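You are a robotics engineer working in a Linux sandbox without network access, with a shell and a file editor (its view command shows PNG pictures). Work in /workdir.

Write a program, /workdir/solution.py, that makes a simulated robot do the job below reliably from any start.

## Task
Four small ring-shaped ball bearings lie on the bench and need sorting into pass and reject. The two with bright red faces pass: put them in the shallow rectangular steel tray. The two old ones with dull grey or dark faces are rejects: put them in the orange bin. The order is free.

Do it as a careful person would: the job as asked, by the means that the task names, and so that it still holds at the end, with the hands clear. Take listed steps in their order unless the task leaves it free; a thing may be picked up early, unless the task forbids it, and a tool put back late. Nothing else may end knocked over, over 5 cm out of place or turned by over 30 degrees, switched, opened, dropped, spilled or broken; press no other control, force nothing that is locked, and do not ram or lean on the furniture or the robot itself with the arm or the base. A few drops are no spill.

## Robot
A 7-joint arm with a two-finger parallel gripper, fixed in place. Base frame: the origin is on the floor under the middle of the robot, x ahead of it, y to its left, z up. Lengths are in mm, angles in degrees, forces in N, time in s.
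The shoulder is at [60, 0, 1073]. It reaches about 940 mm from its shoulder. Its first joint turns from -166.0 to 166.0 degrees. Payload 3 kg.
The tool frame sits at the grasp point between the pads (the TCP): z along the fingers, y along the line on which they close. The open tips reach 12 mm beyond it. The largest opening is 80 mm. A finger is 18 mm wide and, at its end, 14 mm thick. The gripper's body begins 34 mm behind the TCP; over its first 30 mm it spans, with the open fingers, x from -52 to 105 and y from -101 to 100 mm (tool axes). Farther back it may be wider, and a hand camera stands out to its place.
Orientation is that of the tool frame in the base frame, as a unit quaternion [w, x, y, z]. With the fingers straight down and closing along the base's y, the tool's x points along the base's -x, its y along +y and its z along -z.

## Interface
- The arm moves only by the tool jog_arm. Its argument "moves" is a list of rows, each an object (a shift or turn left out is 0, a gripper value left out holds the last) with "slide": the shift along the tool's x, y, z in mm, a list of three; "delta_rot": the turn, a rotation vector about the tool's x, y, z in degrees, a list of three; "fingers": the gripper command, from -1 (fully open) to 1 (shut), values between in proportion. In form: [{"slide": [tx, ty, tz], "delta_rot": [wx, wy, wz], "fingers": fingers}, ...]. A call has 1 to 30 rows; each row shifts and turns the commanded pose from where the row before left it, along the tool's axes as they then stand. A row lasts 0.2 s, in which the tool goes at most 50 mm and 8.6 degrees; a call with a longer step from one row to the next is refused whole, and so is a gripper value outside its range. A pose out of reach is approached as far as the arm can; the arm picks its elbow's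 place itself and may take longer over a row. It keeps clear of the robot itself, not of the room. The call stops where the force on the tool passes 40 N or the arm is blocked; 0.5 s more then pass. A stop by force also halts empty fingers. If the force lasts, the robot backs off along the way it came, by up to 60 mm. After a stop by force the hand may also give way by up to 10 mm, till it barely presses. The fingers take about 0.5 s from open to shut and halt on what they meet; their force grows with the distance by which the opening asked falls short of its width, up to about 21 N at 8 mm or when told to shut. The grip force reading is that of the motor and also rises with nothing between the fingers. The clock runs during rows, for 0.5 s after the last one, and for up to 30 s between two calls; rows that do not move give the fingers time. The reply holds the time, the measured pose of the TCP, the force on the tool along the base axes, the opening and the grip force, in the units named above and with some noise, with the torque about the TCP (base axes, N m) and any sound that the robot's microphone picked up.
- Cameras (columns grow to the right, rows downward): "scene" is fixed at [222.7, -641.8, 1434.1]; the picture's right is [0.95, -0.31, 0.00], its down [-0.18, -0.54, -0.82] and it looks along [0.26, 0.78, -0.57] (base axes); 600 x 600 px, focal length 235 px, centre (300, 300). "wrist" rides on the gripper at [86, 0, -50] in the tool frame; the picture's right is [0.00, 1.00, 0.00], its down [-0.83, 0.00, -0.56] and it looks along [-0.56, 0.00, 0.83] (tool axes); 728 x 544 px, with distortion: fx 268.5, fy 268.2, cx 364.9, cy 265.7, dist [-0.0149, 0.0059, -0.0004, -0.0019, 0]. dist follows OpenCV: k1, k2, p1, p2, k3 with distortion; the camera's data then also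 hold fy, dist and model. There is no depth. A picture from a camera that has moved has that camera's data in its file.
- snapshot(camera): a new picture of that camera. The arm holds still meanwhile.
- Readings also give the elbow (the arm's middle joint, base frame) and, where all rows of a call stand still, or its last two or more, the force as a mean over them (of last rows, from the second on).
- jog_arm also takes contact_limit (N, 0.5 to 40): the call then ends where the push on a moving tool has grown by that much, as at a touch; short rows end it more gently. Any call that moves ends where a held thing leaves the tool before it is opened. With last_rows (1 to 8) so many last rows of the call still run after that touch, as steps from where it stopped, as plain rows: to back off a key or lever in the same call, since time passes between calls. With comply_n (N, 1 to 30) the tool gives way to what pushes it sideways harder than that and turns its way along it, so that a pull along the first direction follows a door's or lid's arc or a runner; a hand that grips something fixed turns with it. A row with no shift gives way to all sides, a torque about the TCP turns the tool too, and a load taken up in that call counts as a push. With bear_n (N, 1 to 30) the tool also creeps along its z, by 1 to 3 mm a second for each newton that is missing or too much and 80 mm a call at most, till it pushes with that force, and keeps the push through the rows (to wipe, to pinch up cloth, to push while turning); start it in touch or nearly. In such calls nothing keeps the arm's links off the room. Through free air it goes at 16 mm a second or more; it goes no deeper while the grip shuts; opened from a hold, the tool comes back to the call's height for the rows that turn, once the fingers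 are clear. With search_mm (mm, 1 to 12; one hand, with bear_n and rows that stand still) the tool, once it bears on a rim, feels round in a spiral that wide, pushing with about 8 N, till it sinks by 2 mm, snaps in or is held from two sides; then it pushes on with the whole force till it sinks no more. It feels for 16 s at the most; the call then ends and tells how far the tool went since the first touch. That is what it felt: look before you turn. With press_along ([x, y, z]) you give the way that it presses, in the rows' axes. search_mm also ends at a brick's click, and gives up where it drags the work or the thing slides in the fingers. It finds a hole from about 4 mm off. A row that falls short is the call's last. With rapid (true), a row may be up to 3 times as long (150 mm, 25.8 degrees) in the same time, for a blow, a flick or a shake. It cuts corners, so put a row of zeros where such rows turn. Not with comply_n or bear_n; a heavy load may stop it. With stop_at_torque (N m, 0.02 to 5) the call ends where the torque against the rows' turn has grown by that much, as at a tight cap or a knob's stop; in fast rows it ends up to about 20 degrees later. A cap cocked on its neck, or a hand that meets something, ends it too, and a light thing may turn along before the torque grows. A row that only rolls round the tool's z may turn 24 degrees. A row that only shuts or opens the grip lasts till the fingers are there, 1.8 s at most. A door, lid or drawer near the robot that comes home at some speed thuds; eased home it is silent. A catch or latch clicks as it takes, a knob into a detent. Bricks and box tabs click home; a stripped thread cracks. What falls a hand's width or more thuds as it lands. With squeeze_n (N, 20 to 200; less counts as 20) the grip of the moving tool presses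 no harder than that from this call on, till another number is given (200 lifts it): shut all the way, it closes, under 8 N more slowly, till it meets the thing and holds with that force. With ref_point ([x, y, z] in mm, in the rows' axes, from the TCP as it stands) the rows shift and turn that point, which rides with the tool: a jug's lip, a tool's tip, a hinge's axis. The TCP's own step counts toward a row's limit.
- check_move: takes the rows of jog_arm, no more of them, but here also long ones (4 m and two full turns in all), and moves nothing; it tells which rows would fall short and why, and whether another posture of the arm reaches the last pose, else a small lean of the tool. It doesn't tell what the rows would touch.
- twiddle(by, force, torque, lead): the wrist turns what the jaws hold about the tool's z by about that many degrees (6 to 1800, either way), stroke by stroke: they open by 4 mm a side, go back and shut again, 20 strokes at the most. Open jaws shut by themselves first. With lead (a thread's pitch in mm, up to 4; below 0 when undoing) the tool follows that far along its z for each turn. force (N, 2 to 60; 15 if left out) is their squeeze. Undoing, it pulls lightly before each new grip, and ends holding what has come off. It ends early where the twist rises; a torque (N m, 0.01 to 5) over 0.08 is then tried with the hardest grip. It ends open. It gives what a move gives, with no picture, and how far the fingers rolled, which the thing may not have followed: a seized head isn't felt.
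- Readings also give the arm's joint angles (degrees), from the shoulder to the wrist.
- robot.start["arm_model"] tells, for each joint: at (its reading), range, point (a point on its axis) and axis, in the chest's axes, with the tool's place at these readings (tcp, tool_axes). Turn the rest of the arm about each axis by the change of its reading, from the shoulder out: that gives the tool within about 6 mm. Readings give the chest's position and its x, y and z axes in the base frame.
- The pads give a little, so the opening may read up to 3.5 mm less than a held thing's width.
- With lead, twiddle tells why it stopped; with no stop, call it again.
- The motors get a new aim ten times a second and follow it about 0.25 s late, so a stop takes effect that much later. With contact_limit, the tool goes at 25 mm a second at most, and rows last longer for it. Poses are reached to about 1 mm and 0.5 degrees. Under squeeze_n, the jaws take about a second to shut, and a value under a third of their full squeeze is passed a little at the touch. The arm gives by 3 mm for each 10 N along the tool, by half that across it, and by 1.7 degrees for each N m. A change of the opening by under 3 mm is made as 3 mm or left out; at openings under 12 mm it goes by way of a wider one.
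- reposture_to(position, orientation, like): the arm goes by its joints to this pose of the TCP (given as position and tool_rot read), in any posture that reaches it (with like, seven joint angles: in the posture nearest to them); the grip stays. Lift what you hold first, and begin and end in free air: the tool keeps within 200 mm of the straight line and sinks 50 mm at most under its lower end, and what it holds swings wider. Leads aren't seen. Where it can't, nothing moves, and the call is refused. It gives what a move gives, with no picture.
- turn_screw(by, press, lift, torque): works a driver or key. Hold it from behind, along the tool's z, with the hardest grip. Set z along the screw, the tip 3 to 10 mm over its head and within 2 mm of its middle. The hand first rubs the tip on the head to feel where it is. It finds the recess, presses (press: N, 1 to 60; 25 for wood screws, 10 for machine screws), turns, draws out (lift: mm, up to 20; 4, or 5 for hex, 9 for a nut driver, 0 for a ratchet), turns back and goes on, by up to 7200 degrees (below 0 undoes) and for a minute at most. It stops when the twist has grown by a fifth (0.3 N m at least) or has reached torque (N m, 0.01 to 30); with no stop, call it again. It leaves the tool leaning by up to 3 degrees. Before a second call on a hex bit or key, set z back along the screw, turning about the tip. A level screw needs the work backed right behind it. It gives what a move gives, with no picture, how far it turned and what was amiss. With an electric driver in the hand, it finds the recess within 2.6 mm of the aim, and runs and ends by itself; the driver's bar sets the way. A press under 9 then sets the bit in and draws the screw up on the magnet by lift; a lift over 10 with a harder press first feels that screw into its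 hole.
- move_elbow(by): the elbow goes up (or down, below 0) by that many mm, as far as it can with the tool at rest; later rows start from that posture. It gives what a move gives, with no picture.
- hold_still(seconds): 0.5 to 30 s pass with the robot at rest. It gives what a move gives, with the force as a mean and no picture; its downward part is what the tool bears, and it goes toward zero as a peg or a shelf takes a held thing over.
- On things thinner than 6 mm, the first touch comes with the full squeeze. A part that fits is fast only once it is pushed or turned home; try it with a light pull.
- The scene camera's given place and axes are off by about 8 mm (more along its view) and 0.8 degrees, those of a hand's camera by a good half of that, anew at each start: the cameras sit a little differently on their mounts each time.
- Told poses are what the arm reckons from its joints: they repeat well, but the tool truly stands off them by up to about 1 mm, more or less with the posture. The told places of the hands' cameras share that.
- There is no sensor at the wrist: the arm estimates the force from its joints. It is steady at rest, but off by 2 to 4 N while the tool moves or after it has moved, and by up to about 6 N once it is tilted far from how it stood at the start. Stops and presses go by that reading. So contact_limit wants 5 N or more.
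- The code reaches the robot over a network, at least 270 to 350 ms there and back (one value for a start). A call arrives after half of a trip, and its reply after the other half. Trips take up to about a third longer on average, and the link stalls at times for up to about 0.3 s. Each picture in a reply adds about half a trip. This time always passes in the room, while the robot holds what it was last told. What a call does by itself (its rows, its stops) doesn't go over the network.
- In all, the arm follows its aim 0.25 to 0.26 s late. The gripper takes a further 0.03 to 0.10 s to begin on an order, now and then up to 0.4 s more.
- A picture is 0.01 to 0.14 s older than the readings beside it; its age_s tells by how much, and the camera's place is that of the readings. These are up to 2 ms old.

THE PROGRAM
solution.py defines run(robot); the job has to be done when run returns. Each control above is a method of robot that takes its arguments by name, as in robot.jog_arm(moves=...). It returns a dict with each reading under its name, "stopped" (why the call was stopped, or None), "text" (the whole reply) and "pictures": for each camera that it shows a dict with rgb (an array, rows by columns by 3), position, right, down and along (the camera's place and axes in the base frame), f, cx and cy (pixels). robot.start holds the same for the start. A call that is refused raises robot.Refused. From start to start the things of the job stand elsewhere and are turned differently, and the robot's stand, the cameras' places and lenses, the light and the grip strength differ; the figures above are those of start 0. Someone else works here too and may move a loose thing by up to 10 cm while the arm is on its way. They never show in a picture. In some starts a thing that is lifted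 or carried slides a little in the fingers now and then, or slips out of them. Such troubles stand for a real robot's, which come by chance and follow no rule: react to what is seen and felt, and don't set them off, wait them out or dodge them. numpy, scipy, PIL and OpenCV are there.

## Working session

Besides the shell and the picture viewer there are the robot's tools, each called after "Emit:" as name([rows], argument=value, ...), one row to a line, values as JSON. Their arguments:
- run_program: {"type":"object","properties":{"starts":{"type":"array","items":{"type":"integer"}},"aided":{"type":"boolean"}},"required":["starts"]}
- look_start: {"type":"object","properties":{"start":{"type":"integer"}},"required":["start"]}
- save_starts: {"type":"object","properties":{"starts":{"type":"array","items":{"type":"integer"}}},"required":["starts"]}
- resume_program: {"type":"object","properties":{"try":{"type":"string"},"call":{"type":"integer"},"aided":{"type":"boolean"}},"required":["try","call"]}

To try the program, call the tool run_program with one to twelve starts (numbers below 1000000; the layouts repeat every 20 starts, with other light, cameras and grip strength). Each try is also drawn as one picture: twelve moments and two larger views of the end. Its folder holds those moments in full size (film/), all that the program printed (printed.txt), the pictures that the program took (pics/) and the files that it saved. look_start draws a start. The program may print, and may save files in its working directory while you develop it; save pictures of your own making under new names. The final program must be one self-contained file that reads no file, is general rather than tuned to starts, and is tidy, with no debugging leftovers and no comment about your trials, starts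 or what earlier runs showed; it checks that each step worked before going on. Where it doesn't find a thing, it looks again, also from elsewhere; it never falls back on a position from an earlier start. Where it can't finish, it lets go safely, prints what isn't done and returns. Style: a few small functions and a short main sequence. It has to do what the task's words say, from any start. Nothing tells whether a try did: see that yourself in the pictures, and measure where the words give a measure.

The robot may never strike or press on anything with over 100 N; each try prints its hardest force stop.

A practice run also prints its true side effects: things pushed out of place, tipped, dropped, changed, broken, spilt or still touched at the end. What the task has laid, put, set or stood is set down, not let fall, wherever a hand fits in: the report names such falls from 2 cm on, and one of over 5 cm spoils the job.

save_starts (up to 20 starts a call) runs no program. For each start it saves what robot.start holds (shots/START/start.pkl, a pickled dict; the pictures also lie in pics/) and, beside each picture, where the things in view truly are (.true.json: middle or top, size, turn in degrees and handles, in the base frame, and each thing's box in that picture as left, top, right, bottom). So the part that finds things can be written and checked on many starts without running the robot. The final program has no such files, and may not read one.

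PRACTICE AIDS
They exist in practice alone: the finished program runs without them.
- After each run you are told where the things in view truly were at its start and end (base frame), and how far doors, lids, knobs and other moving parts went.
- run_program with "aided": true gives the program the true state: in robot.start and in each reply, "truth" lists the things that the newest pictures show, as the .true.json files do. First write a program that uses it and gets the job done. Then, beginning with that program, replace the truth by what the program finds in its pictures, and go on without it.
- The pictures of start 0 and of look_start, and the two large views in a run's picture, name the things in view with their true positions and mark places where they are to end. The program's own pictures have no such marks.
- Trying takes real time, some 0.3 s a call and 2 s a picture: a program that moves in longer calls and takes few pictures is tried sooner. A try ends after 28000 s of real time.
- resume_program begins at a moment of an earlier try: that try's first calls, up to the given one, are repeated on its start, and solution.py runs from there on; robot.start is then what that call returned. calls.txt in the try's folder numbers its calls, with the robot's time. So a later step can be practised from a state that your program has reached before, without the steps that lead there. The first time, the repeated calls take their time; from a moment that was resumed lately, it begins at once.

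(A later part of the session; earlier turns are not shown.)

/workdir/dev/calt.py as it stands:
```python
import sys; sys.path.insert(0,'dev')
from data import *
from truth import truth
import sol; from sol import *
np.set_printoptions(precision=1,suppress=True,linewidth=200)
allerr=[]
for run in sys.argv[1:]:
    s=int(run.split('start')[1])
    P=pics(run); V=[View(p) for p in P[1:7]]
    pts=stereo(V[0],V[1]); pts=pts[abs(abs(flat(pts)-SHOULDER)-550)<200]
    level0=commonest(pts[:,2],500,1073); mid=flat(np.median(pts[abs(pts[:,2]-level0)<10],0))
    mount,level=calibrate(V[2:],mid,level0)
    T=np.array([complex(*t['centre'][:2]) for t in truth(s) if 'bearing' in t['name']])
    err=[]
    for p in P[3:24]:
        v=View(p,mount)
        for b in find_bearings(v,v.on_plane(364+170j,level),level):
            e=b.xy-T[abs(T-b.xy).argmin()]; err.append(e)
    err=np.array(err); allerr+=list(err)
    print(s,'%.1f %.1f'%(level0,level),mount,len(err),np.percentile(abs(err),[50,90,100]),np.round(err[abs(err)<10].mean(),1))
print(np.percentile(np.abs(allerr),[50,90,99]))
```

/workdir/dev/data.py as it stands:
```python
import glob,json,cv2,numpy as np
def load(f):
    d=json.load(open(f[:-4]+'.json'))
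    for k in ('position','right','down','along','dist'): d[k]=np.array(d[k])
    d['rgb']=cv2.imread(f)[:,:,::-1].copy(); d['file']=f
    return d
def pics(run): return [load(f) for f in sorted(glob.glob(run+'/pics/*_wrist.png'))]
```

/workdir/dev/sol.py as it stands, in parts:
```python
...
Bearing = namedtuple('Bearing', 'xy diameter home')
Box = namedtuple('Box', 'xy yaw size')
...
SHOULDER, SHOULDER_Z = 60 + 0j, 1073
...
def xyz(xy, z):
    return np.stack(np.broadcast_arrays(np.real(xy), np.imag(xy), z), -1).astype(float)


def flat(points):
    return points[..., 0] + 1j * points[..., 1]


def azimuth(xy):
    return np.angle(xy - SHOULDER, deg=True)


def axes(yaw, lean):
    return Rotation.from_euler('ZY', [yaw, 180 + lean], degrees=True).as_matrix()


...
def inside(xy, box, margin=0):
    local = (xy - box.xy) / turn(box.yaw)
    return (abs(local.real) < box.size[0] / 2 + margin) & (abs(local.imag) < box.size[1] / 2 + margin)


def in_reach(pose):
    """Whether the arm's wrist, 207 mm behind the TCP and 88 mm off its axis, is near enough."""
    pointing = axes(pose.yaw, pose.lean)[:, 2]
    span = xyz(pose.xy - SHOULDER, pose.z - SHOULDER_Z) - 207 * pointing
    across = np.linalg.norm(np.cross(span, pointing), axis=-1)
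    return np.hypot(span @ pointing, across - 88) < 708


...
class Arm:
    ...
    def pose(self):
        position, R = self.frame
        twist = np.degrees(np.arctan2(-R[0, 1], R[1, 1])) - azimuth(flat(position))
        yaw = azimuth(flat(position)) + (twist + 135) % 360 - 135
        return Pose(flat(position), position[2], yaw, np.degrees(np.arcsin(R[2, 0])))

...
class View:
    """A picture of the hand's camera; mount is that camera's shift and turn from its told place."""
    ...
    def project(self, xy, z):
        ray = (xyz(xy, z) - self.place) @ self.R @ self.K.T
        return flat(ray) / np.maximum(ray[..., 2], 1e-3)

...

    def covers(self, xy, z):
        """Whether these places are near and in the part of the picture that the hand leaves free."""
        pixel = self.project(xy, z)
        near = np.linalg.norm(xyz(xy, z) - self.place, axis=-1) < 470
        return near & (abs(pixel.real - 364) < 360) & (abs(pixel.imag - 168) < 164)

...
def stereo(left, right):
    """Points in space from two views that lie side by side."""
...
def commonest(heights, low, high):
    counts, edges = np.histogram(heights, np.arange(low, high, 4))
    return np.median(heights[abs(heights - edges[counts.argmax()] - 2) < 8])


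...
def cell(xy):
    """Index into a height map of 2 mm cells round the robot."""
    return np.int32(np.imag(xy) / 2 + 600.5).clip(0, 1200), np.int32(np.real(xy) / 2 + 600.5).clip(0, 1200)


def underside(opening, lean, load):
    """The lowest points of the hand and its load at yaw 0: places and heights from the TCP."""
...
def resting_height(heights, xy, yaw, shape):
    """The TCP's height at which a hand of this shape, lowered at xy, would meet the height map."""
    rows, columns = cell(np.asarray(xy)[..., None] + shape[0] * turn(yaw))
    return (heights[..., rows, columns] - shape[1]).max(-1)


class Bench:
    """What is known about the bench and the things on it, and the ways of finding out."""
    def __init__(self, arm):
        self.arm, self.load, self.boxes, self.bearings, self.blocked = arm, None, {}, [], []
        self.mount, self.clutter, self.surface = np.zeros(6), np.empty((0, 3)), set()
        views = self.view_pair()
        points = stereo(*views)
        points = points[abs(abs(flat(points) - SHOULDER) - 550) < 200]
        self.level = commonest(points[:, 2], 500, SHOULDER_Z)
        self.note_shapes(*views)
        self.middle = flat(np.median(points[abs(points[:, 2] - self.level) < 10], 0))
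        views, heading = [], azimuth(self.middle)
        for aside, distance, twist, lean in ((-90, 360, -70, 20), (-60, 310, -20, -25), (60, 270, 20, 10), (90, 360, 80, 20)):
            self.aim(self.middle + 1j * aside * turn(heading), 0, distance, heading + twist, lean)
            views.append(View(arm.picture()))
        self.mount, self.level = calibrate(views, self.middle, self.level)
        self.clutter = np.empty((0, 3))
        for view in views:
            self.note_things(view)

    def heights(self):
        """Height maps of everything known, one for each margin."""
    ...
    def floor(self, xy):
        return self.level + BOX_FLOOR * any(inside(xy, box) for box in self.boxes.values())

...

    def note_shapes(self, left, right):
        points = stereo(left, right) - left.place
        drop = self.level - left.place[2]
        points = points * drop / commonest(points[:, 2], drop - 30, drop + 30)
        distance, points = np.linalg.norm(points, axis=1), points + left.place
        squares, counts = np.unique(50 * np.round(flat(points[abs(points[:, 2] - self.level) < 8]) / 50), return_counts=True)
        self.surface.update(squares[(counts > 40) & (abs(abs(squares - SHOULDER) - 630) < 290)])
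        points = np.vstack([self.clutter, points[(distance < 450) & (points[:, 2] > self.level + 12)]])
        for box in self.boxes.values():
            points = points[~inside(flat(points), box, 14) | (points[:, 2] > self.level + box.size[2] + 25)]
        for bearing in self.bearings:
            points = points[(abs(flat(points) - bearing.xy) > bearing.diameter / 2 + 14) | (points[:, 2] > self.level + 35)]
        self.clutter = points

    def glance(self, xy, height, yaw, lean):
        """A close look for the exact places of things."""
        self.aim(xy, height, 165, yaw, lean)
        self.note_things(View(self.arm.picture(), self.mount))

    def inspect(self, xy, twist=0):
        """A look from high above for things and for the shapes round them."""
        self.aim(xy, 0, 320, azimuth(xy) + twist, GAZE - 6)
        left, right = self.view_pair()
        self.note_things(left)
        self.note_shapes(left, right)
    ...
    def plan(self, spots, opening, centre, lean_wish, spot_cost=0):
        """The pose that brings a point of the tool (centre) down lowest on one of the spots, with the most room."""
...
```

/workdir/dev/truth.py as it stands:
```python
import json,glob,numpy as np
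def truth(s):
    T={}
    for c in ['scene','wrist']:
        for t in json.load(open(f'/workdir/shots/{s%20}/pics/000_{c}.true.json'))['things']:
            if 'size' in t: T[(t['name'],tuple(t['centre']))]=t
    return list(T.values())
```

Emit:
run_program(starts=[6,8,12,11], aided=true)

```text
start 6: the program ran to its end; ended at 91 s after 51 calls; force stops 0; side effects: none; picture: runs/008_start6/film.png
truly, at the start (base frame, mm): red-sealed bearing middle [175.0, 601.0, 886.0], turned 66.0 degrees; steel parts tray middle [107.0, 767.0, 891.0], turned 86.0 degrees; red-sealed bearing middle [363.0, 578.0, 886.0], turned -121.0 degrees; old bearing middle [297.0, 701.0, 887.0], turned 0.0 degrees; orange parts bin middle [515.0, 421.0, 915.0], turned 96.0 degrees; old bearing middle [308.0, 434.0, 887.0], turned 32.0 degrees
truly, at the end (base frame, mm): red-sealed bearing middle [175.0, 601.0, 886.0], turned 66.0 degrees; steel parts tray middle [107.0, 767.0, 891.0], turned 86.0 degrees; red-sealed bearing middle [363.0, 578.0, 886.0], turned -121.0 degrees; old bearing middle [297.0, 701.0, 887.0], turned 0.0 degrees; orange parts bin middle [515.0, 421.0, 915.0], turned 96.0 degrees; old bearing middle [308.0, 434.0, 887.0], turned 32.0 degrees; rusty rotor middle [631.0, 589.0, 929.0], turned -45.0 degrees; bright rotor middle [547.0, 674.0, 929.0], turned -45.0 degrees; upper right drawer middle [452.0, 455.0, 736.0], slid to 0.0 (shut 0.0, open 320.0); shaft nut middle [449.0, 774.0, 1026.0], turned -25.0 degrees; ribbed pulley middle [449.0, 774.0, 1017.0], turned -25.0 degrees; vice jaw middle [876.0, 411.0, 958.0], slid to 30.0 (shut 0.0, open 90.0); pulley-up alternator middle [449.0, 774.0, 956.0], turned -25.0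 degrees; vice handle middle [937.0, 350.0, 942.0], turned to 2160.0 degrees (shut 0.0, open 6480.0)
truly, parts that move: upper right drawer slides from 0 (shut) to 320 (open) mm: 0 at the start, 0 to 0 on the way, 0 at the end; upper middle drawer slides from 0 (shut) to 320 (open) mm: 0 at the start, 0 to 0 on the way, 0 at the end; vice jaw slides from 0 (shut) to 90 (open) mm: 30 at the start, 30 to 30 on the way, 30 at the end; vice handle turns from 0 (shut) to 6480 (open) degrees: 2160 at the start, 2160 to 2160 on the way, 2160 at the end; lower middle drawer slides from 0 (shut) to 320 (open) mm: 0 at the start, 0 to 0 on the way, 0 at the end
level 881.3 [-3.2  0.2 -4.8 -0.4 -0.3 -0. ] (247+596j) 17.6
looks 3 [] 39.5

start 8: the program ran to its end; ended at 105 s after 56 calls; force stops 0; side effects: none; picture: runs/008_start8/film.png
truly, at the start (base frame, mm): red-sealed bearing middle [111.0, 643.0, 886.0], turned 122.0 degrees; steel parts tray middle [0.0, 788.0, 891.0], turned -33.0 degrees; red-sealed bearing middle [292.0, 622.0, 886.0], turned 111.0 degrees; old bearing middle [194.0, 871.0, 887.0], turned 50.0 degrees; orange parts bin middle [503.0, 398.0, 915.0], turned 78.0 degrees; old bearing middle [339.0, 445.0, 887.0], turned -39.0 degrees
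truly, at the end (base frame, mm): red-sealed bearing middle [111.0, 643.0, 886.0], turned 122.0 degrees; steel parts tray middle [0.0, 788.0, 891.0], turned -33.0 degrees; red-sealed bearing middle [292.0, 622.0, 886.0], turned 111.0 degrees; old bearing middle [194.0, 871.0, 887.0], turned 50.0 degrees; orange parts bin middle [503.0, 398.0, 915.0], turned 78.0 degrees; old bearing middle [339.0, 445.0, 887.0], turned -39.0 degrees; rusty rotor middle [596.0, 625.0, 929.0], turned -45.0 degrees; bright rotor middle [511.0, 709.0, 929.0], turned -45.0 degrees; vice jaw middle [840.0, 447.0, 958.0], slid to 30.0 (shut 0.0, open 90.0); upper right drawer middle [416.0, 491.0, 736.0], slid to 0.0 (shut 0.0, open 320.0); shaft nut middle [413.0, 810.0, 1026.0], turned -25.0 degrees; ribbed pulley middle [413.0, 810.0, 1017.0], turned -25.0 degrees; vice handle middle [902.0, 385.0, 942.0], turned to 2160.0 degrees (shut 0.0, open 6480.0)
truly, parts that move: upper right drawer slides from 0 (shut) to 320 (open) mm: 0 at the start, 0 to 0 on the way, 0 at the end; upper middle drawer slides from 0 (shut) to 320 (open) mm: 0 at the start, 0 to 0 on the way, 0 at the end; vice jaw slides from 0 (shut) to 90 (open) mm: 30 at the start, 30 to 30 on the way, 30 at the end; vice handle turns from 0 (shut) to 6480 (open) degrees: 2160 at the start, 2160 to 2160 on the way, 2160 at the end
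level 880.3 [-1.9  2.  -4.  -0.3 -0.   0.1] (215+615j) 17.5
looks 4 [] 47.0

start 12: the program ran to its end; ended at 107 s after 60 calls; force stops 0; side effects: none; picture: runs/008_start12/film.png
truly, at the start (base frame, mm): red-sealed bearing middle [720.0, 158.0, 886.0], turned -83.0 degrees; steel parts tray middle [699.0, 556.0, 891.0], turned -8.0 degrees; red-sealed bearing middle [647.0, 402.0, 886.0], turned -140.0 degrees; old bearing middle [680.0, 320.0, 887.0], turned -90.0 degrees; orange parts bin middle [632.0, 26.0, 915.0], turned -46.0 degrees; old bearing middle [530.0, 186.0, 887.0], turned 94.0 degrees
truly, at the end (base frame, mm): red-sealed bearing middle [720.0, 158.0, 886.0], turned -83.0 degrees; steel parts tray middle [699.0, 556.0, 891.0], turned -8.0 degrees; red-sealed bearing middle [647.0, 402.0, 886.0], turned -140.0 degrees; old bearing middle [680.0, 320.0, 887.0], turned -90.0 degrees; orange parts bin middle [632.0, 26.0, 915.0], turned -46.0 degrees; old bearing middle [530.0, 186.0, 887.0], turned 94.0 degrees; fitted regulator middle [841.0, 500.0, 1022.0], turned -90.0 degrees; regulator screw middle [851.0, 476.0, 1009.0], turned -90.0 degrees; clean alternator middle [870.0, 500.0, 956.0], turned -90.0 degrees; upper middle drawer middle [641.0, 577.0, 736.0], slid to 0.0 (shut 0.0, open 320.0); pulley-up alternator middle [865.0, 280.0, 956.0], turned -70.0 degrees; wire brush middle [1002.0, 441.0, 903.0], turned -88.0 degrees; sealed white parts bag middle [758.0, 913.0, 904.0]; lower middle drawer middle [641.0, 577.0, 592.0], slid to 0.0 (shut 0.0, open 320.0); black screwdriver middle [663.0, 944.0, 892.0], turned -35.0 degrees
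truly, parts that move: upper right drawer slides from 0 (shut) to 320 (open) mm: 0 at the start, 0 to 0 on the way, 0 at the end; vice jaw slides from 0 (shut) to 90 (open) mm: 30 at the start, 30 to 30 on the way, 30 at the end; vice handle turns from 0 (shut) to 6480 (open) degrees: 2160 at the start, 2160 to 2160 on the way, 2160 at the end; lamp switch turns from -12 (shut) to 12 (open) degrees: 12 at the start, 12 to 12 on the way, 12 at the end; upper middle drawer slides from 0 (shut) to 320 (open) mm: 0 at the start, 0 to 0 on the way, 0 at the end; lower middle drawer slides from 0 (shut) to 320 (open) mm: 0 at the start, 0 to 0 on the way, 0 at the end
level 879.5 [ 0.4 -2.9  3.5 -0.1  0.  -0.1] (575+188j) 16.4
looks 5 [] 53.7

start 11: the program ran to its end; ended at 131 s after 73 calls; force stops 0; side effects: none; picture: runs/008_start11/film.png
truly, at the start (base frame, mm): red-sealed bearing middle [291.0, 435.0, 886.0], turned 51.0 degrees; steel parts tray middle [-23.0, 880.0, 891.0], turned 160.0 degrees; red-sealed bearing middle [210.0, 721.0, 886.0], turned 174.0 degrees; old bearing middle [185.0, 870.0, 887.0], turned -146.0 degrees; orange parts bin middle [427.0, 431.0, 915.0], turned 50.0 degrees; old bearing middle [292.0, 559.0, 887.0], turned 177.0 degrees; shaft nut middle [449.0, 774.0, 1026.0], turned -25.0 degrees; ribbed pulley middle [449.0, 774.0, 1017.0], turned -25.0 degrees
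truly, at the end (base frame, mm): red-sealed bearing middle [291.0, 435.0, 886.0], turned 51.0 degrees; steel parts tray middle [-23.0, 880.0, 891.0], turned 160.0 degrees; red-sealed bearing middle [210.0, 721.0, 886.0], turned 174.0 degrees; old bearing middle [185.0, 870.0, 887.0], turned -146.0 degrees; orange parts bin middle [427.0, 431.0, 915.0], turned 50.0 degrees; old bearing middle [292.0, 559.0, 887.0], turned 177.0 degrees; upper middle drawer middle [80.0, 826.0, 736.0], slid to 0.0 (shut 0.0, open 320.0); fitted regulator middle [277.0, 913.0, 1022.0], turned -45.0 degrees; sealed white parts bag middle [-75.0, 1146.0, 904.0]; clean alternator middle [297.0, 933.0, 956.0], turned -45.0 degrees; black screwdriver middle [-163.0, 1102.0, 892.0], turned 10.0 degrees; T-handle wrench middle [-281.0, 1185.0, 887.0], turned -45.0 degrees
truly, parts that move: upper right drawer slides from 0 (shut) to 320 (open) mm: 0 at the start, 0 to 0 on the way, 0 at the end; upper middle drawer slides from 0 (shut) to 320 (open) mm: 0 at the start, 0 to 0 on the way, 0 at the end; vice jaw slides from 0 (shut) to 90 (open) mm: 30 at the start, 30 to 30 on the way, 30 at the end; vice handle turns from 0 (shut) to 6480 (open) degrees: 2160 at the start, 2160 to 2160 on the way, 2160 at the end; charger switch turns from -12 (shut) to 12 (open) degrees: -12 at the start, -12 to -12 on the way, -12 at the end; lamp switch turns from -12 (shut) to 12 (open) degrees: 12 at the start, 12 to 12 on the way, 12 at the end; lower middle drawer slides from 0 (shut) to 320 (open) mm: 0 at the start, 0 to 0 on the way, 0 at the end
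level 880.3 [-0.1  0.4 -1.6 -0.2 -0.1 -0.2] (306+547j) 15.9
looks 8 [] 73.9
```

```bash
cd /workdir && python dev/calt.py runs/008_start{6,8,12,11}; cat > dev/hm.py <<'E'
import sys; sys.path.insert(0,'dev')
import pickle
from truth import truth
from sol import *
def load(run,stage=2):
    d=pickle.load(open(run+'/bench.pkl','rb')); b=Bench.__new__(Bench)
    b.level,b.mount,b.clutter,b.surface=d['level'],d['mount'],d['clutter'],d['surface']
    b.bearings=[Bearing(*x) for x in d['stages'][stage][0]]; b.boxes={k:Box(*v) for k,v in d['stages'][stage][1].items()}; b.blocked=[]; b.load=None
    return b
def draw(b,size=900):
    h=b.heights()[0]-b.level
    c=np.mean([x.xy for x in b.boxes.values()]); i,j=cell(c); r=size//4
    im=cv2.applyColorMap(np.clip(h*1.4,0,255).astype('u1'),cv2.COLORMAP_TURBO)
    for q in b.surface: im[cell(q)]=255
    return cv2.resize(np.pad(im,((r,r),(r,r),(0,0)))[i:i+2*r,j:j+2*r][::-1],None,fx=1.3,fy=1.3,interpolation=cv2.INTER_NEAREST)
if __name__=='__main__':
    T=[]
    for run in sys.argv[1:]:
        s=int(run.split('start')[1])
        for st in range(3):
            b=load(run,st); o=[]
            for t in truth(s):
                c=complex(*t['centre'][:2])
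                if 'bearing' in t['name']:
                    x=min(b.bearings,key=lambda x:abs(x.xy-c)); o.append('%d/%.0f%s %.1f'%(t['size'][0],x.diameter,x.home[0],abs(x.xy-c)))
                for k,x in b.boxes.items():
                    if k in t['name']: o.append('%s %.1f %.1f'%(k,abs(x.xy-c),(x.yaw-t['yaw']+90)%180-90))
            print(s,len(b.bearings),' | '.join(o))
        T.append(draw(b))
    T+=[T[0]*0]*(len(T)%2)
    cv2.imwrite('dev/v.png',np.vstack([np.hstack(T[i:i+2]) for i in range(0,len(T),2)]))
E
python dev/hm.py runs/008_start{6,8,12,11}
```

```text
6 882.2 881.3 [-3.2  0.2 -4.8 -0.4 -0.3 -0. ] 58 [1.4 2.4 2.8] (-0.9+0.7j)
8 875.1 880.3 [-1.9  2.  -4.  -0.3 -0.   0.1] 48 [1.5 2.4 3.2] (-1.3-0.2j)
12 885.3 879.5 [ 0.4 -2.9  3.5 -0.1  0.  -0.1] 54 [0.9 1.9 2.5] (-0.6+0.9j)
11 881.1 880.3 [-0.1  0.4 -1.6 -0.2 -0.1 -0.2] 42 [0.9 1.7 2.2] (-0.4-0.1j)
[1.1 2.1 2.8]
6 4 40/40t 0.7 | tray 2.4 -0.0 | 46/46t 1.4 | 47/46b 1.0 | bin 2.1 -0.1 | 51/52b 1.1
6 4 40/40t 0.8 | tray 2.3 0.1 | 46/46t 0.5 | 47/46b 1.9 | bin 0.9 0.0 | 51/50b 2.1
6 4 40/40t 0.8 | tray 1.0 0.3 | 46/46t 0.8 | 47/46b 1.9 | bin 1.3 0.1 | 51/50b 2.1
8 4 40/40t 0.3 | tray 0.9 0.3 | 46/46t 0.8 | 47/46b 1.1 | bin 1.5 -0.5 | 51/50b 1.7
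8 4 40/42t 1.5 | tray 0.6 0.3 | 46/46t 1.6 | 47/46b 2.7 | bin 1.5 -0.4 | 51/52b 2.1
8 4 40/42t 1.5 | tray 0.6 0.4 | 46/46t 1.6 | 47/46b 3.4 | bin 1.9 -0.2 | 51/52b 2.1
12 4 40/40t 0.4 | tray 1.5 0.3 | 46/46t 1.9 | 47/46b 1.6 | bin 0.3 -0.3 | 51/52b 1.0
12 4 40/40t 1.1 | tray 1.1 0.2 | 46/46t 1.6 | 47/46b 1.2 | bin 0.2 -0.4 | 51/52b 1.1
12 4 40/42t 1.4 | tray 0.7 0.5 | 46/46t 1.6 | 47/46b 0.9 | bin 1.0 -0.5 | 51/52b 1.1
11 4 40/42t 1.7 | tray 2.0 -0.6 | 46/46t 2.2 | 47/46b 1.5 | bin 1.2 -0.1 | 51/50b 0.6
11 4 40/40t 0.6 | tray 0.6 -0.6 | 46/46t 1.3 | 47/46b 2.0 | bin 0.9 0.1 | 51/50b 0.9
11 4 40/40t 0.6 | tray 0.6 -0.8 | 46/46t 1.3 | 47/46b 2.0 | bin 2.7 0.0 | 51/52b 1.5
```

View /workdir/dev/v.png

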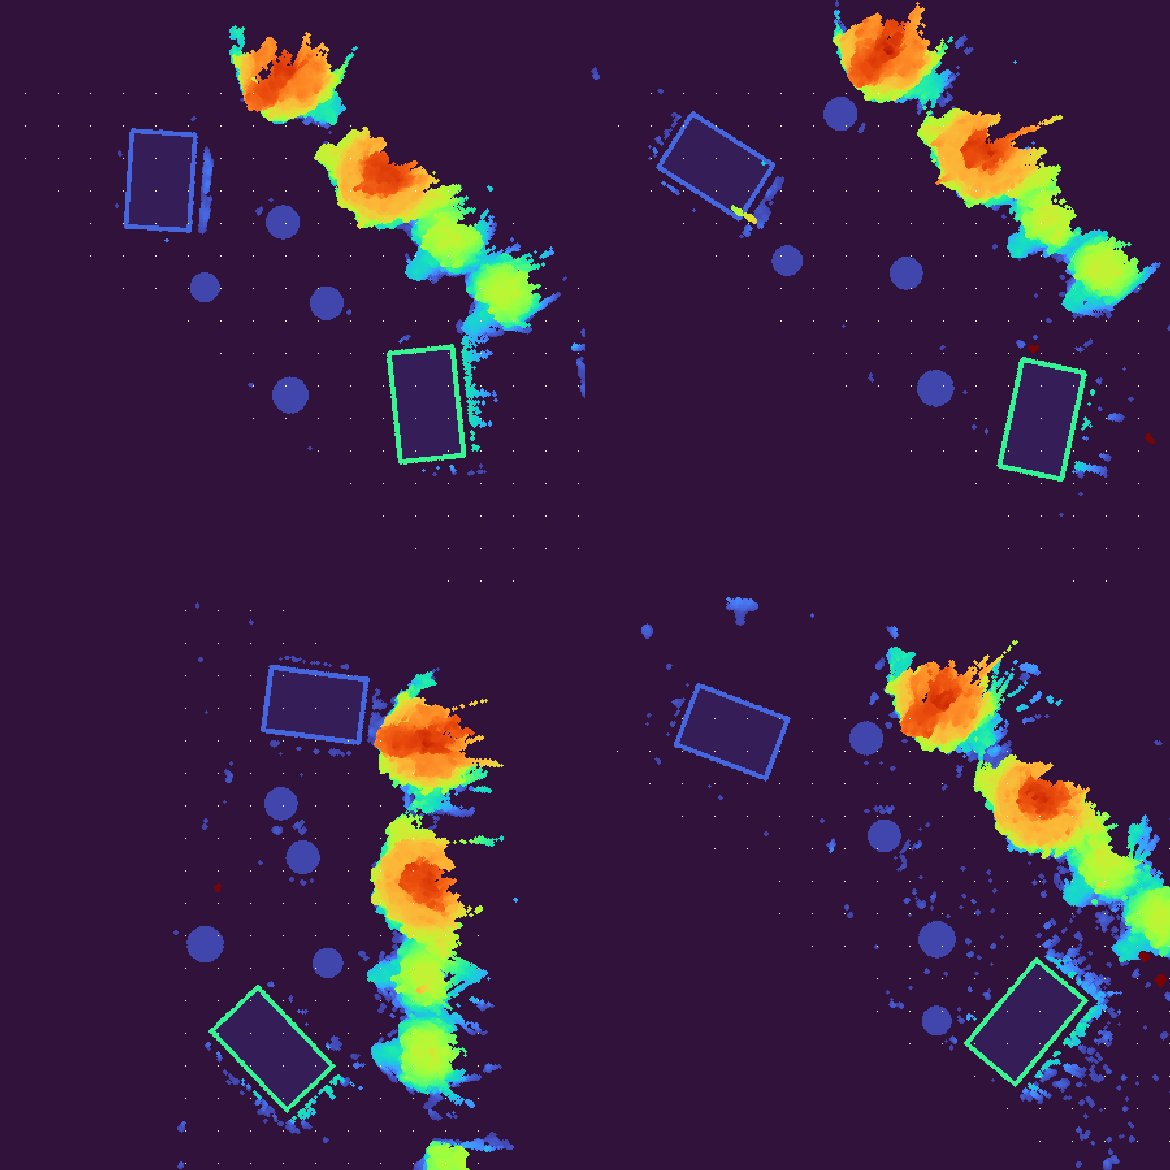

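```bash
cd /workdir && python - <<'E'
s=open('dev/sol.py').read()
a=s.index("    def note_shapes(self"); b=s.index("    def glance(")
s=s[:a]+'''    def note_shapes(self, left, right):
        """Adds a stereo scan. Clutter is what stands on the bench, is no bearing or box, and most scans agree on."""
        points = stereo(left, right) - left.place
        drop = self.level - left.place[2]
        points = left.place + points * drop / commonest(points[:, 2], drop - 30, drop + 30)
        squares, counts = np.unique(50 * np.round(flat(points[abs(points[:, 2] - self.level) < 8]) / 50), return_counts=True)
        self.surface.update(squares[(counts > 40) & (abs(abs(squares - SHOULDER) - 630) < 290)])
        depth, (index, distance) = np.full((166, 245), np.inf), left.sight(points)
        np.minimum.at(depth, index, distance)
        depth[-1] = depth[:, -1] = np.inf
        self.scans.append((left, depth))
        points = np.vstack([self.clutter, points[(distance < 450) & (points[:, 2] > self.level + 12)][::2]])
        for box in self.boxes.values():
            points = points[~inside(flat(points), box, 14) | (points[:, 2] > self.level + box.size[2] + 25)]
        for bearing in self.bearings:
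            points = points[(abs(flat(points) - bearing.xy) > bearing.diameter / 2 + 14) | (points[:, 2] > self.level + 35)]
        votes = np.zeros(len(points))
        for view, depth in self.scans:
            index, distance = view.sight(points)
            beyond = depth[index] - distance
            votes += np.isfinite(beyond) * np.select([beyond > 12, beyond > -12], [-1, 1])
        self.clutter = points[votes >= 0.5]

'''+s[b:]
s=s.replace('''    def covers(self, xy, z):''','''    def sight(self, points):
        """Where points fall in a coarse depth image (outside it: on its last row or column), and how far they are."""
        pixel = np.floor(xyz(self.project(flat(points), points[:, 2]), 0) / 3).clip(-1, [244, 165, 0]).astype(int)
        return (pixel[:, 1], pixel[:, 0]), np.linalg.norm(points - self.place, axis=1)

    def covers(self, xy, z):''')
s=s.replace("self.mount, self.clutter, self.surface = np.zeros(6), np.empty((0, 3)), set()","self.mount, self.clutter, self.scans, self.surface = np.zeros(6), np.empty((0, 3)), [], set()")
s=s.replace("        self.clutter = np.empty((0, 3))\n","        self.clutter, self.scans = np.empty((0, 3)), []\n")
open('dev/sol.py','w').write(s)
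E
cat > dev/hm2.py <<'E'
from hm import *
from data import pics
import time
def rebuild(run):
    b=load(run); b.clutter=np.empty((0,3)); b.scans=[]
    P=pics(run)[7:-2]
    for i in range(0,len(P),2):
        t=time.time(); b.note_shapes(View(P[i],b.mount),View(P[i+1],b.mount))
    print(run,len(b.clutter),'%.2f'%(time.time()-t))
    return b
if __name__=='__main__':
    T=[]
    for run in sys.argv[1:]:
        b=rebuild(run); T.append(draw(b)); b.scans=[]; pickle.dump(b,open('dev/bench_%s.pkl'%run.split('start')[1],'wb'))
    T+=[T[0]*0]*(len(T)%2)
    cv2.imwrite('dev/v.png',np.vstack([np.hstack(T[i:i+2]) for i in range(0,len(T),2)]))
E
python dev/hm2.py runs/008_start{6,8,12,11}
```

```text
runs/008_start6 106294 0.21
runs/008_start8 97424 0.21
runs/008_start12 138837 0.24
runs/008_start11 147329 0.27
```

View /workdir/dev/v.png

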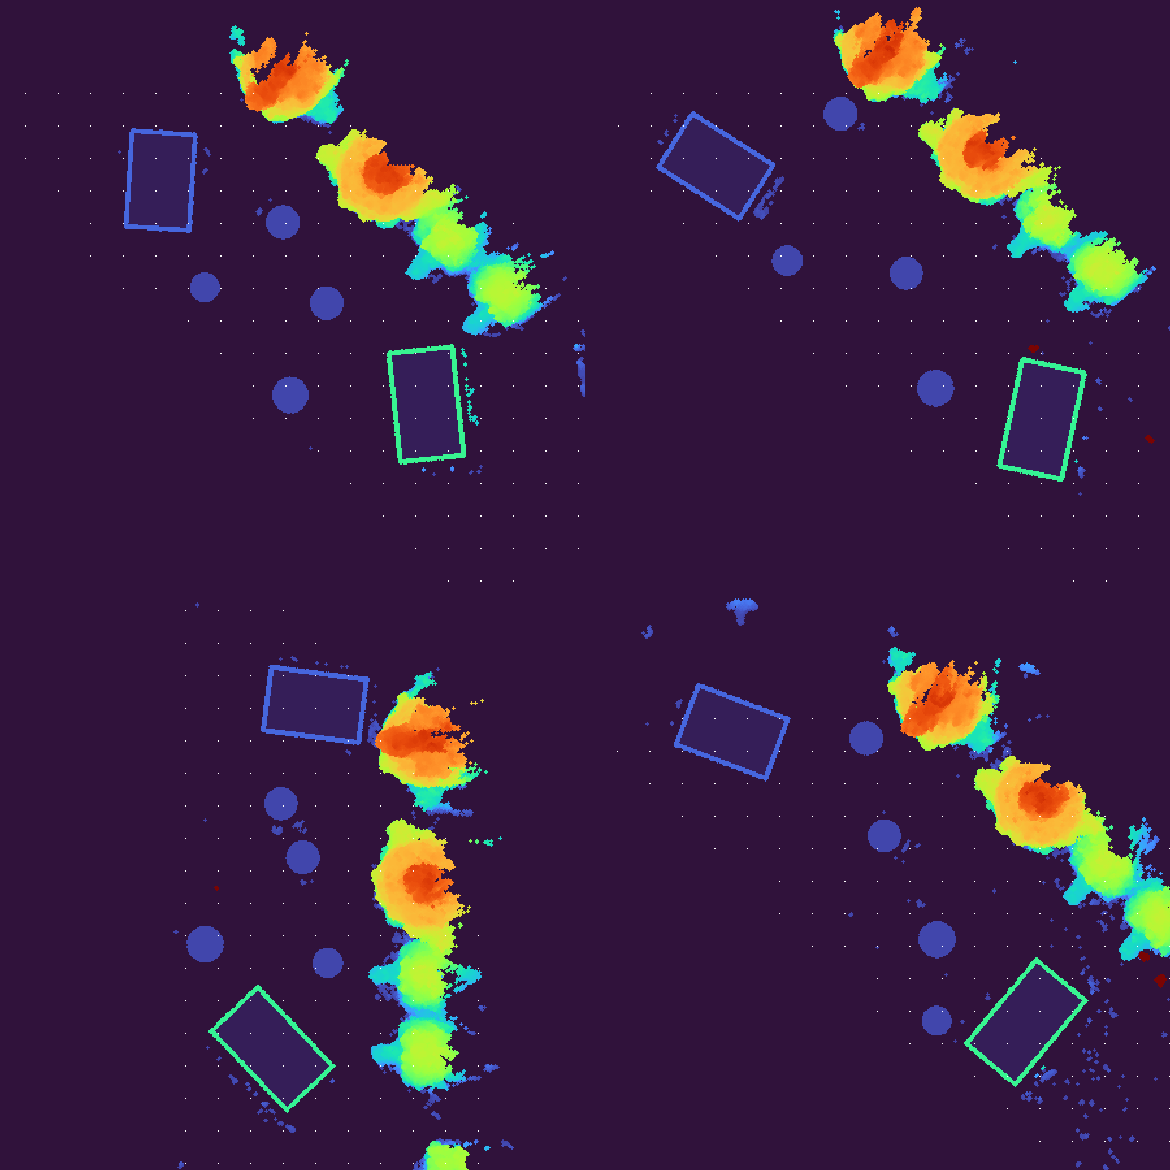

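```bash
cd /workdir && python - <<'E'
import sys; sys.path.insert(0,'dev')
from hm import *
from data import pics
from scipy.ndimage import label
for s in (6,8,11,12):
    run=f'runs/008_start{s}'; b=load(run); P=pics(run)[7:-2]
    for i in range(0,len(P),2):
        l,r=View(P[i],b.mount),View(P[i+1],b.mount); p=stereo(l,r); p=p[p[:,2]>b.level+175]
        p=p[np.linalg.norm(p-l.place,axis=1)<450]
        if len(p):
            u=l.project(flat(p),p[:,2]); k,ix,n=np.unique(np.round(u/60),return_index=True,return_counts=True)
            print(s,i+7,[(int(u[j].real),int(u[j].imag),int(m),int(np.linalg.norm(p[j]-l.place)),int(p[j,2]-b.level)) for j,m in zip(ix,n)][:5])
    c=pickle.load(open(f'dev/bench_{s}.pkl','rb')); h=c.heights()[0]-c.level; L,n=label(h>1)
    print('  comps',sorted([(int((L==k).sum()),int(h[L==k].max())) for k in range(1,n+1) if h[L==k].max()>16 and (L==k).sum()<200]))
E
```

```text
  comps [(5, 25), (5, 54), (5, 62), (5, 63), (5, 124), (8, 38), (8, 52), (8, 60), (10, 66), (10, 129), (11, 33), (12, 70), (18, 52), (18, 60), (22, 28), (23, 59), (28, 61), (30, 46), (33, 62), (53, 40), (108, 63), (111, 91)]
8 25 [(103, 445, 48, 208, 230), (94, 450, 110, 209, 232), (537, 340, 229, 182, 198)]
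  comps [(5, 43), (5, 51), (5, 56), (5, 86), (5, 87), (5, 89), (5, 90), (5, 92), (5, 110), (5, 113), (8, 92), (8, 138), (9, 27), (12, 47), (16, 16), (17, 17), (29, 19), (29, 234), (33, 18), (33, 21), (37, 211), (39, 22)]
11 13 [(89, 401, 17, 206, 231), (90, 400, 245, 206, 230), (361, 478, 165, 259, 226), (398, 449, 5, 196, 233), (397, 450, 297, 196, 233)]
  comps [(5, 17), (5, 23), (5, 37), (5, 52), (5, 61), (5, 75), (5, 91), (5, 96), (5, 118), (8, 16), (8, 21), (8, 37), (8, 40), (8, 42), (8, 71), (8, 79), (9, 26), (10, 16), (10, 21), (10, 41), (10, 75), (11, 16), (12, 18), (13, 34), (15, 16), (15, 58), (16, 33), (18, 53), (20, 32), (22, 18), (23, 22), (23, 55), (24, 16), (25, 36), (27, 16), (32, 16), (37, 23), (38, 31), (42, 17), (43, 18), (57, 62), (63, 269), (70, 53), (73, 20), (75, 21), (77, 242), (85, 236), (89, 36), (119, 186)]
12 13 [(149, 437, 52, 145, 243), (147, 450, 3, 147, 245), (171, 413, 653, 133, 242), (158, 450, 8, 145, 245)]
12 23 [(556, 400, 123, 131, 242)]
  comps [(5, 21), (5, 28), (5, 55), (5, 66), (5, 76), (5, 78), (5, 83), (5, 104), (5, 104), (5, 111), (5, 122), (5, 124), (5, 125), (5, 125), (5, 125), (8, 23), (8, 67), (8, 76), (10, 16), (10, 27), (10, 116), (10, 242), (11, 84), (13, 44), (14, 59), (15, 46), (16, 16), (16, 39), (19, 17), (19, 130), (20, 17), (21, 19), (21, 38), (26, 16), (27, 66), (31, 20), (36, 16), (47, 16), (53, 24), (76, 246)]
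```

```bash
cd /workdir && python - <<'E'
s=open('dev/sol.py').read()
s=s.replace('''        points = np.vstack([self.clutter, points[(distance < 450) & (points[:, 2] > self.level + 12)][::2]])
''','''        points = points[(distance < 450) & (points[:, 2] > self.level + 16)]
        _, cube, counts = np.unique(np.round(points / 6), axis=0, return_inverse=True, return_counts=True)
        points = np.vstack([self.clutter, points[counts[cube] > 4][::3]])
''')
s=s.replace('''            votes += np.isfinite(beyond) * np.select([beyond > 12, beyond > -12], [-1, 1])
        self.clutter = points[votes >= 0.5]
''','''            trust = np.isfinite(beyond) * np.where(index[0] < 110, 1, 0.5)  # less beside the fingers
            votes += trust * np.select([beyond > 12, beyond > -12], [-1, 1])
        self.clutter = points[votes >= 1]
''')
open('dev/sol.py','w').write(s)
E
python dev/hm2.py runs/008_start{6,8,12,11}
```

```text
runs/008_start6 53973 0.22
runs/008_start8 47822 0.20
runs/008_start12 66055 0.21
runs/008_start11 76199 0.22
```

View /workdir/dev/v.png

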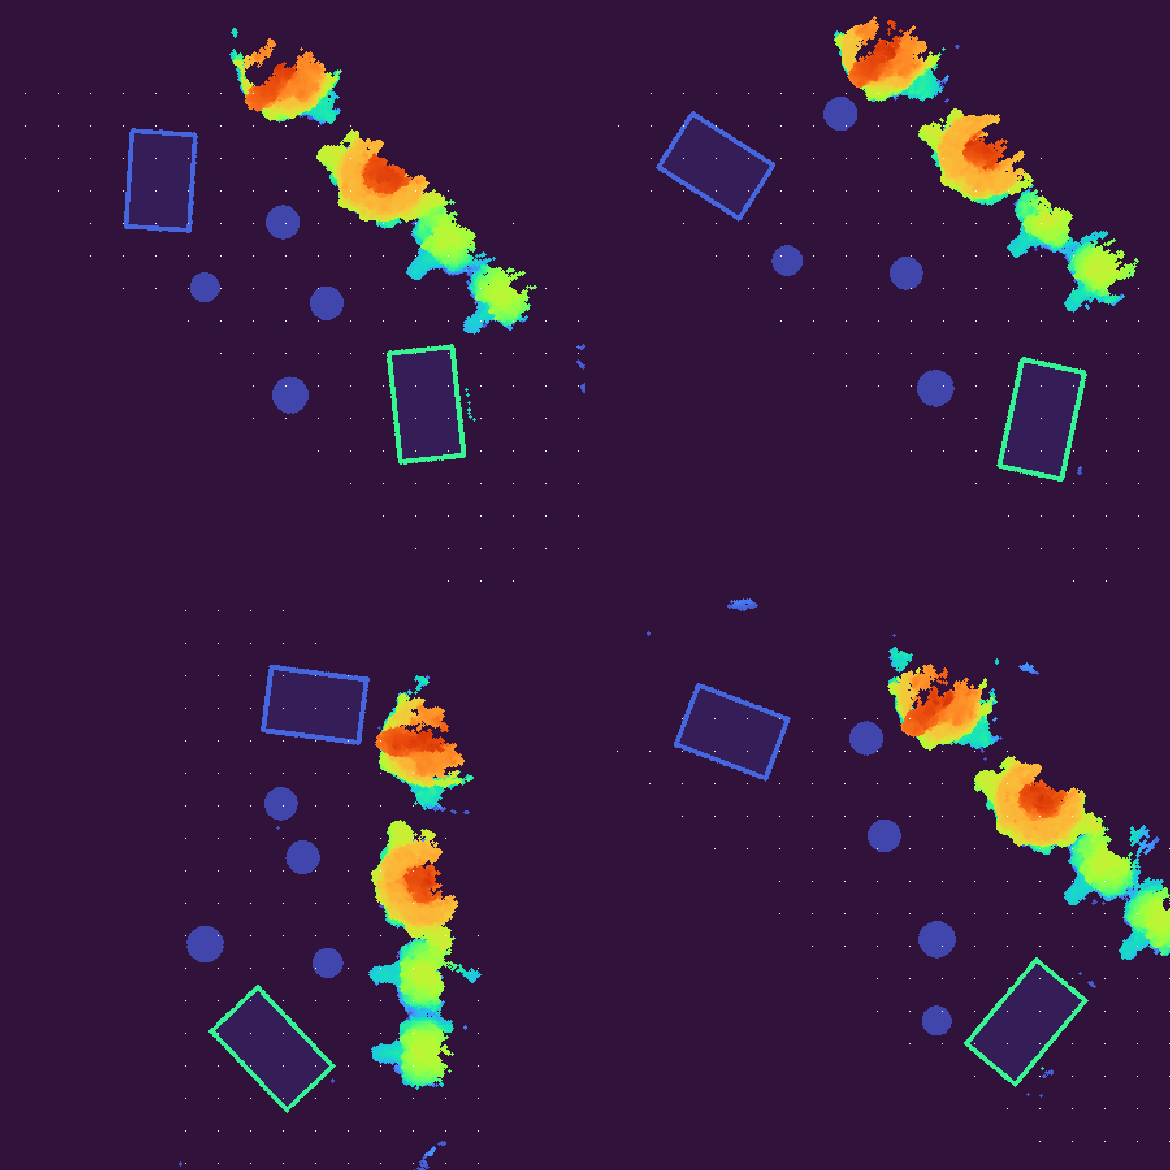

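```bash
cd /workdir && cat > dev/pl.py <<'E'
from hm import *
import time,copy
class FakeArm: holding=False
def report(b,pose,opening,centre,floor):
    sh=underside(opening,pose.lean,b.load if b.arm.holding else None)
    rest=resting_height(b.heights(),pose.xy,pose.yaw,sh)
    fall=rest[0]+(axes(pose.yaw,pose.lean)@centre)[2]-floor-6.75
    return 'r%d tw%d lean%d fall %.1f d%s%s'%(abs(pose.xy-SHOULDER),round(pose.yaw-azimuth(pose.xy)),pose.lean,fall,np.round(rest[1:]-rest[0]).astype(int),'' if in_reach(pose) else ' UNREACH')
def get(s):
    b=pickle.load(open(f'dev/bench_{s}.pkl','rb')); b.arm=FakeArm(); return b
if __name__=='__main__':
  for s,extra in ((6,[358+723j]),(8,[]),(11,[]),(12,[746+78j])):
    b=get(s); B=list(b.bearings)
    for x in B+[Bearing(e,46,'bin') for e in extra]:
        b.bearings=[y for y in B if y is not x and abs(y.xy-x.xy)>40]; t=time.time()
        c=np.array([0,0,5.]); p=b.plan(np.array([x.xy]),x.diameter+14,c,0)
        print(s,np.round(x.xy),x.diameter,report(b,p,x.diameter+14,c,b.level),'%.1fs'%(time.time()-t))
E
python dev/pl.py
```

```text
6 (363+577j) 46.5 r651 tw0 lean0 fall 0.3 d[0 0 0 0] 0.3s
6 (295+702j) 46.5 r740 tw0 lean0 fall 0.3 d[0 0 0 0] 0.2s
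6 (175+602j) 40.5 r612 tw0 lean0 fall 0.3 d[0 0 0 0] 0.2s
6 (307+436j) 50.5 r500 tw0 lean0 fall 0.3 d[0 0 0 0] 0.2s
6 (358+723j) 46 r780 tw-40 lean-30 fall 3.8 d[ 0 25 27 29] 0.2s
8 (191+869j) 46.5 r876 tw0 lean-30 fall 3.8 d[0 0 0 0] 0.2s
8 (338+446j) 51.5 r525 tw-10 lean0 fall 0.2 d[0 0 0 0] 0.2s
8 (292+624j) 45.5 r665 tw0 lean0 fall 0.2 d[0 0 0 0] 0.2s
8 (110+643j) 41.5 r644 tw0 lean0 fall 0.2 d[0 0 0 0] 0.2s
11 (292+560j) 51.5 r606 tw0 lean0 fall 0.3 d[0 0 0 0] 0.2s
11 (183+870j) 46.5 r876 tw-10 lean-30 fall 3.8 d[0 0 0 0] 0.2s
11 (291+435j) 40.5 r493 tw100 lean0 fall 0.3 d[0 0 0 9] 0.2s
11 (211+720j) 45.5 r735 tw0 lean0 fall 0.3 d[0 0 0 0] 0.2s
12 (719+158j) 41.5 r677 tw-10 lean0 fall 0.2 d[0 0 0 0] 0.2s
12 (680+321j) 46.5 r698 tw-30 lean0 fall 0.2 d[0 0 0 0] 0.2s
12 (646+403j) 45.5 r711 tw0 lean0 fall 0.2 d[0 0 0 0] 0.2s
12 (530+187j) 51.5 r505 tw-30 lean0 fall 0.2 d[0 0 0 0] 0.2s
12 (746+78j) 46 r691 tw0 lean10 fall 1.7 d[ 0  0  8 20] 0.2s
```

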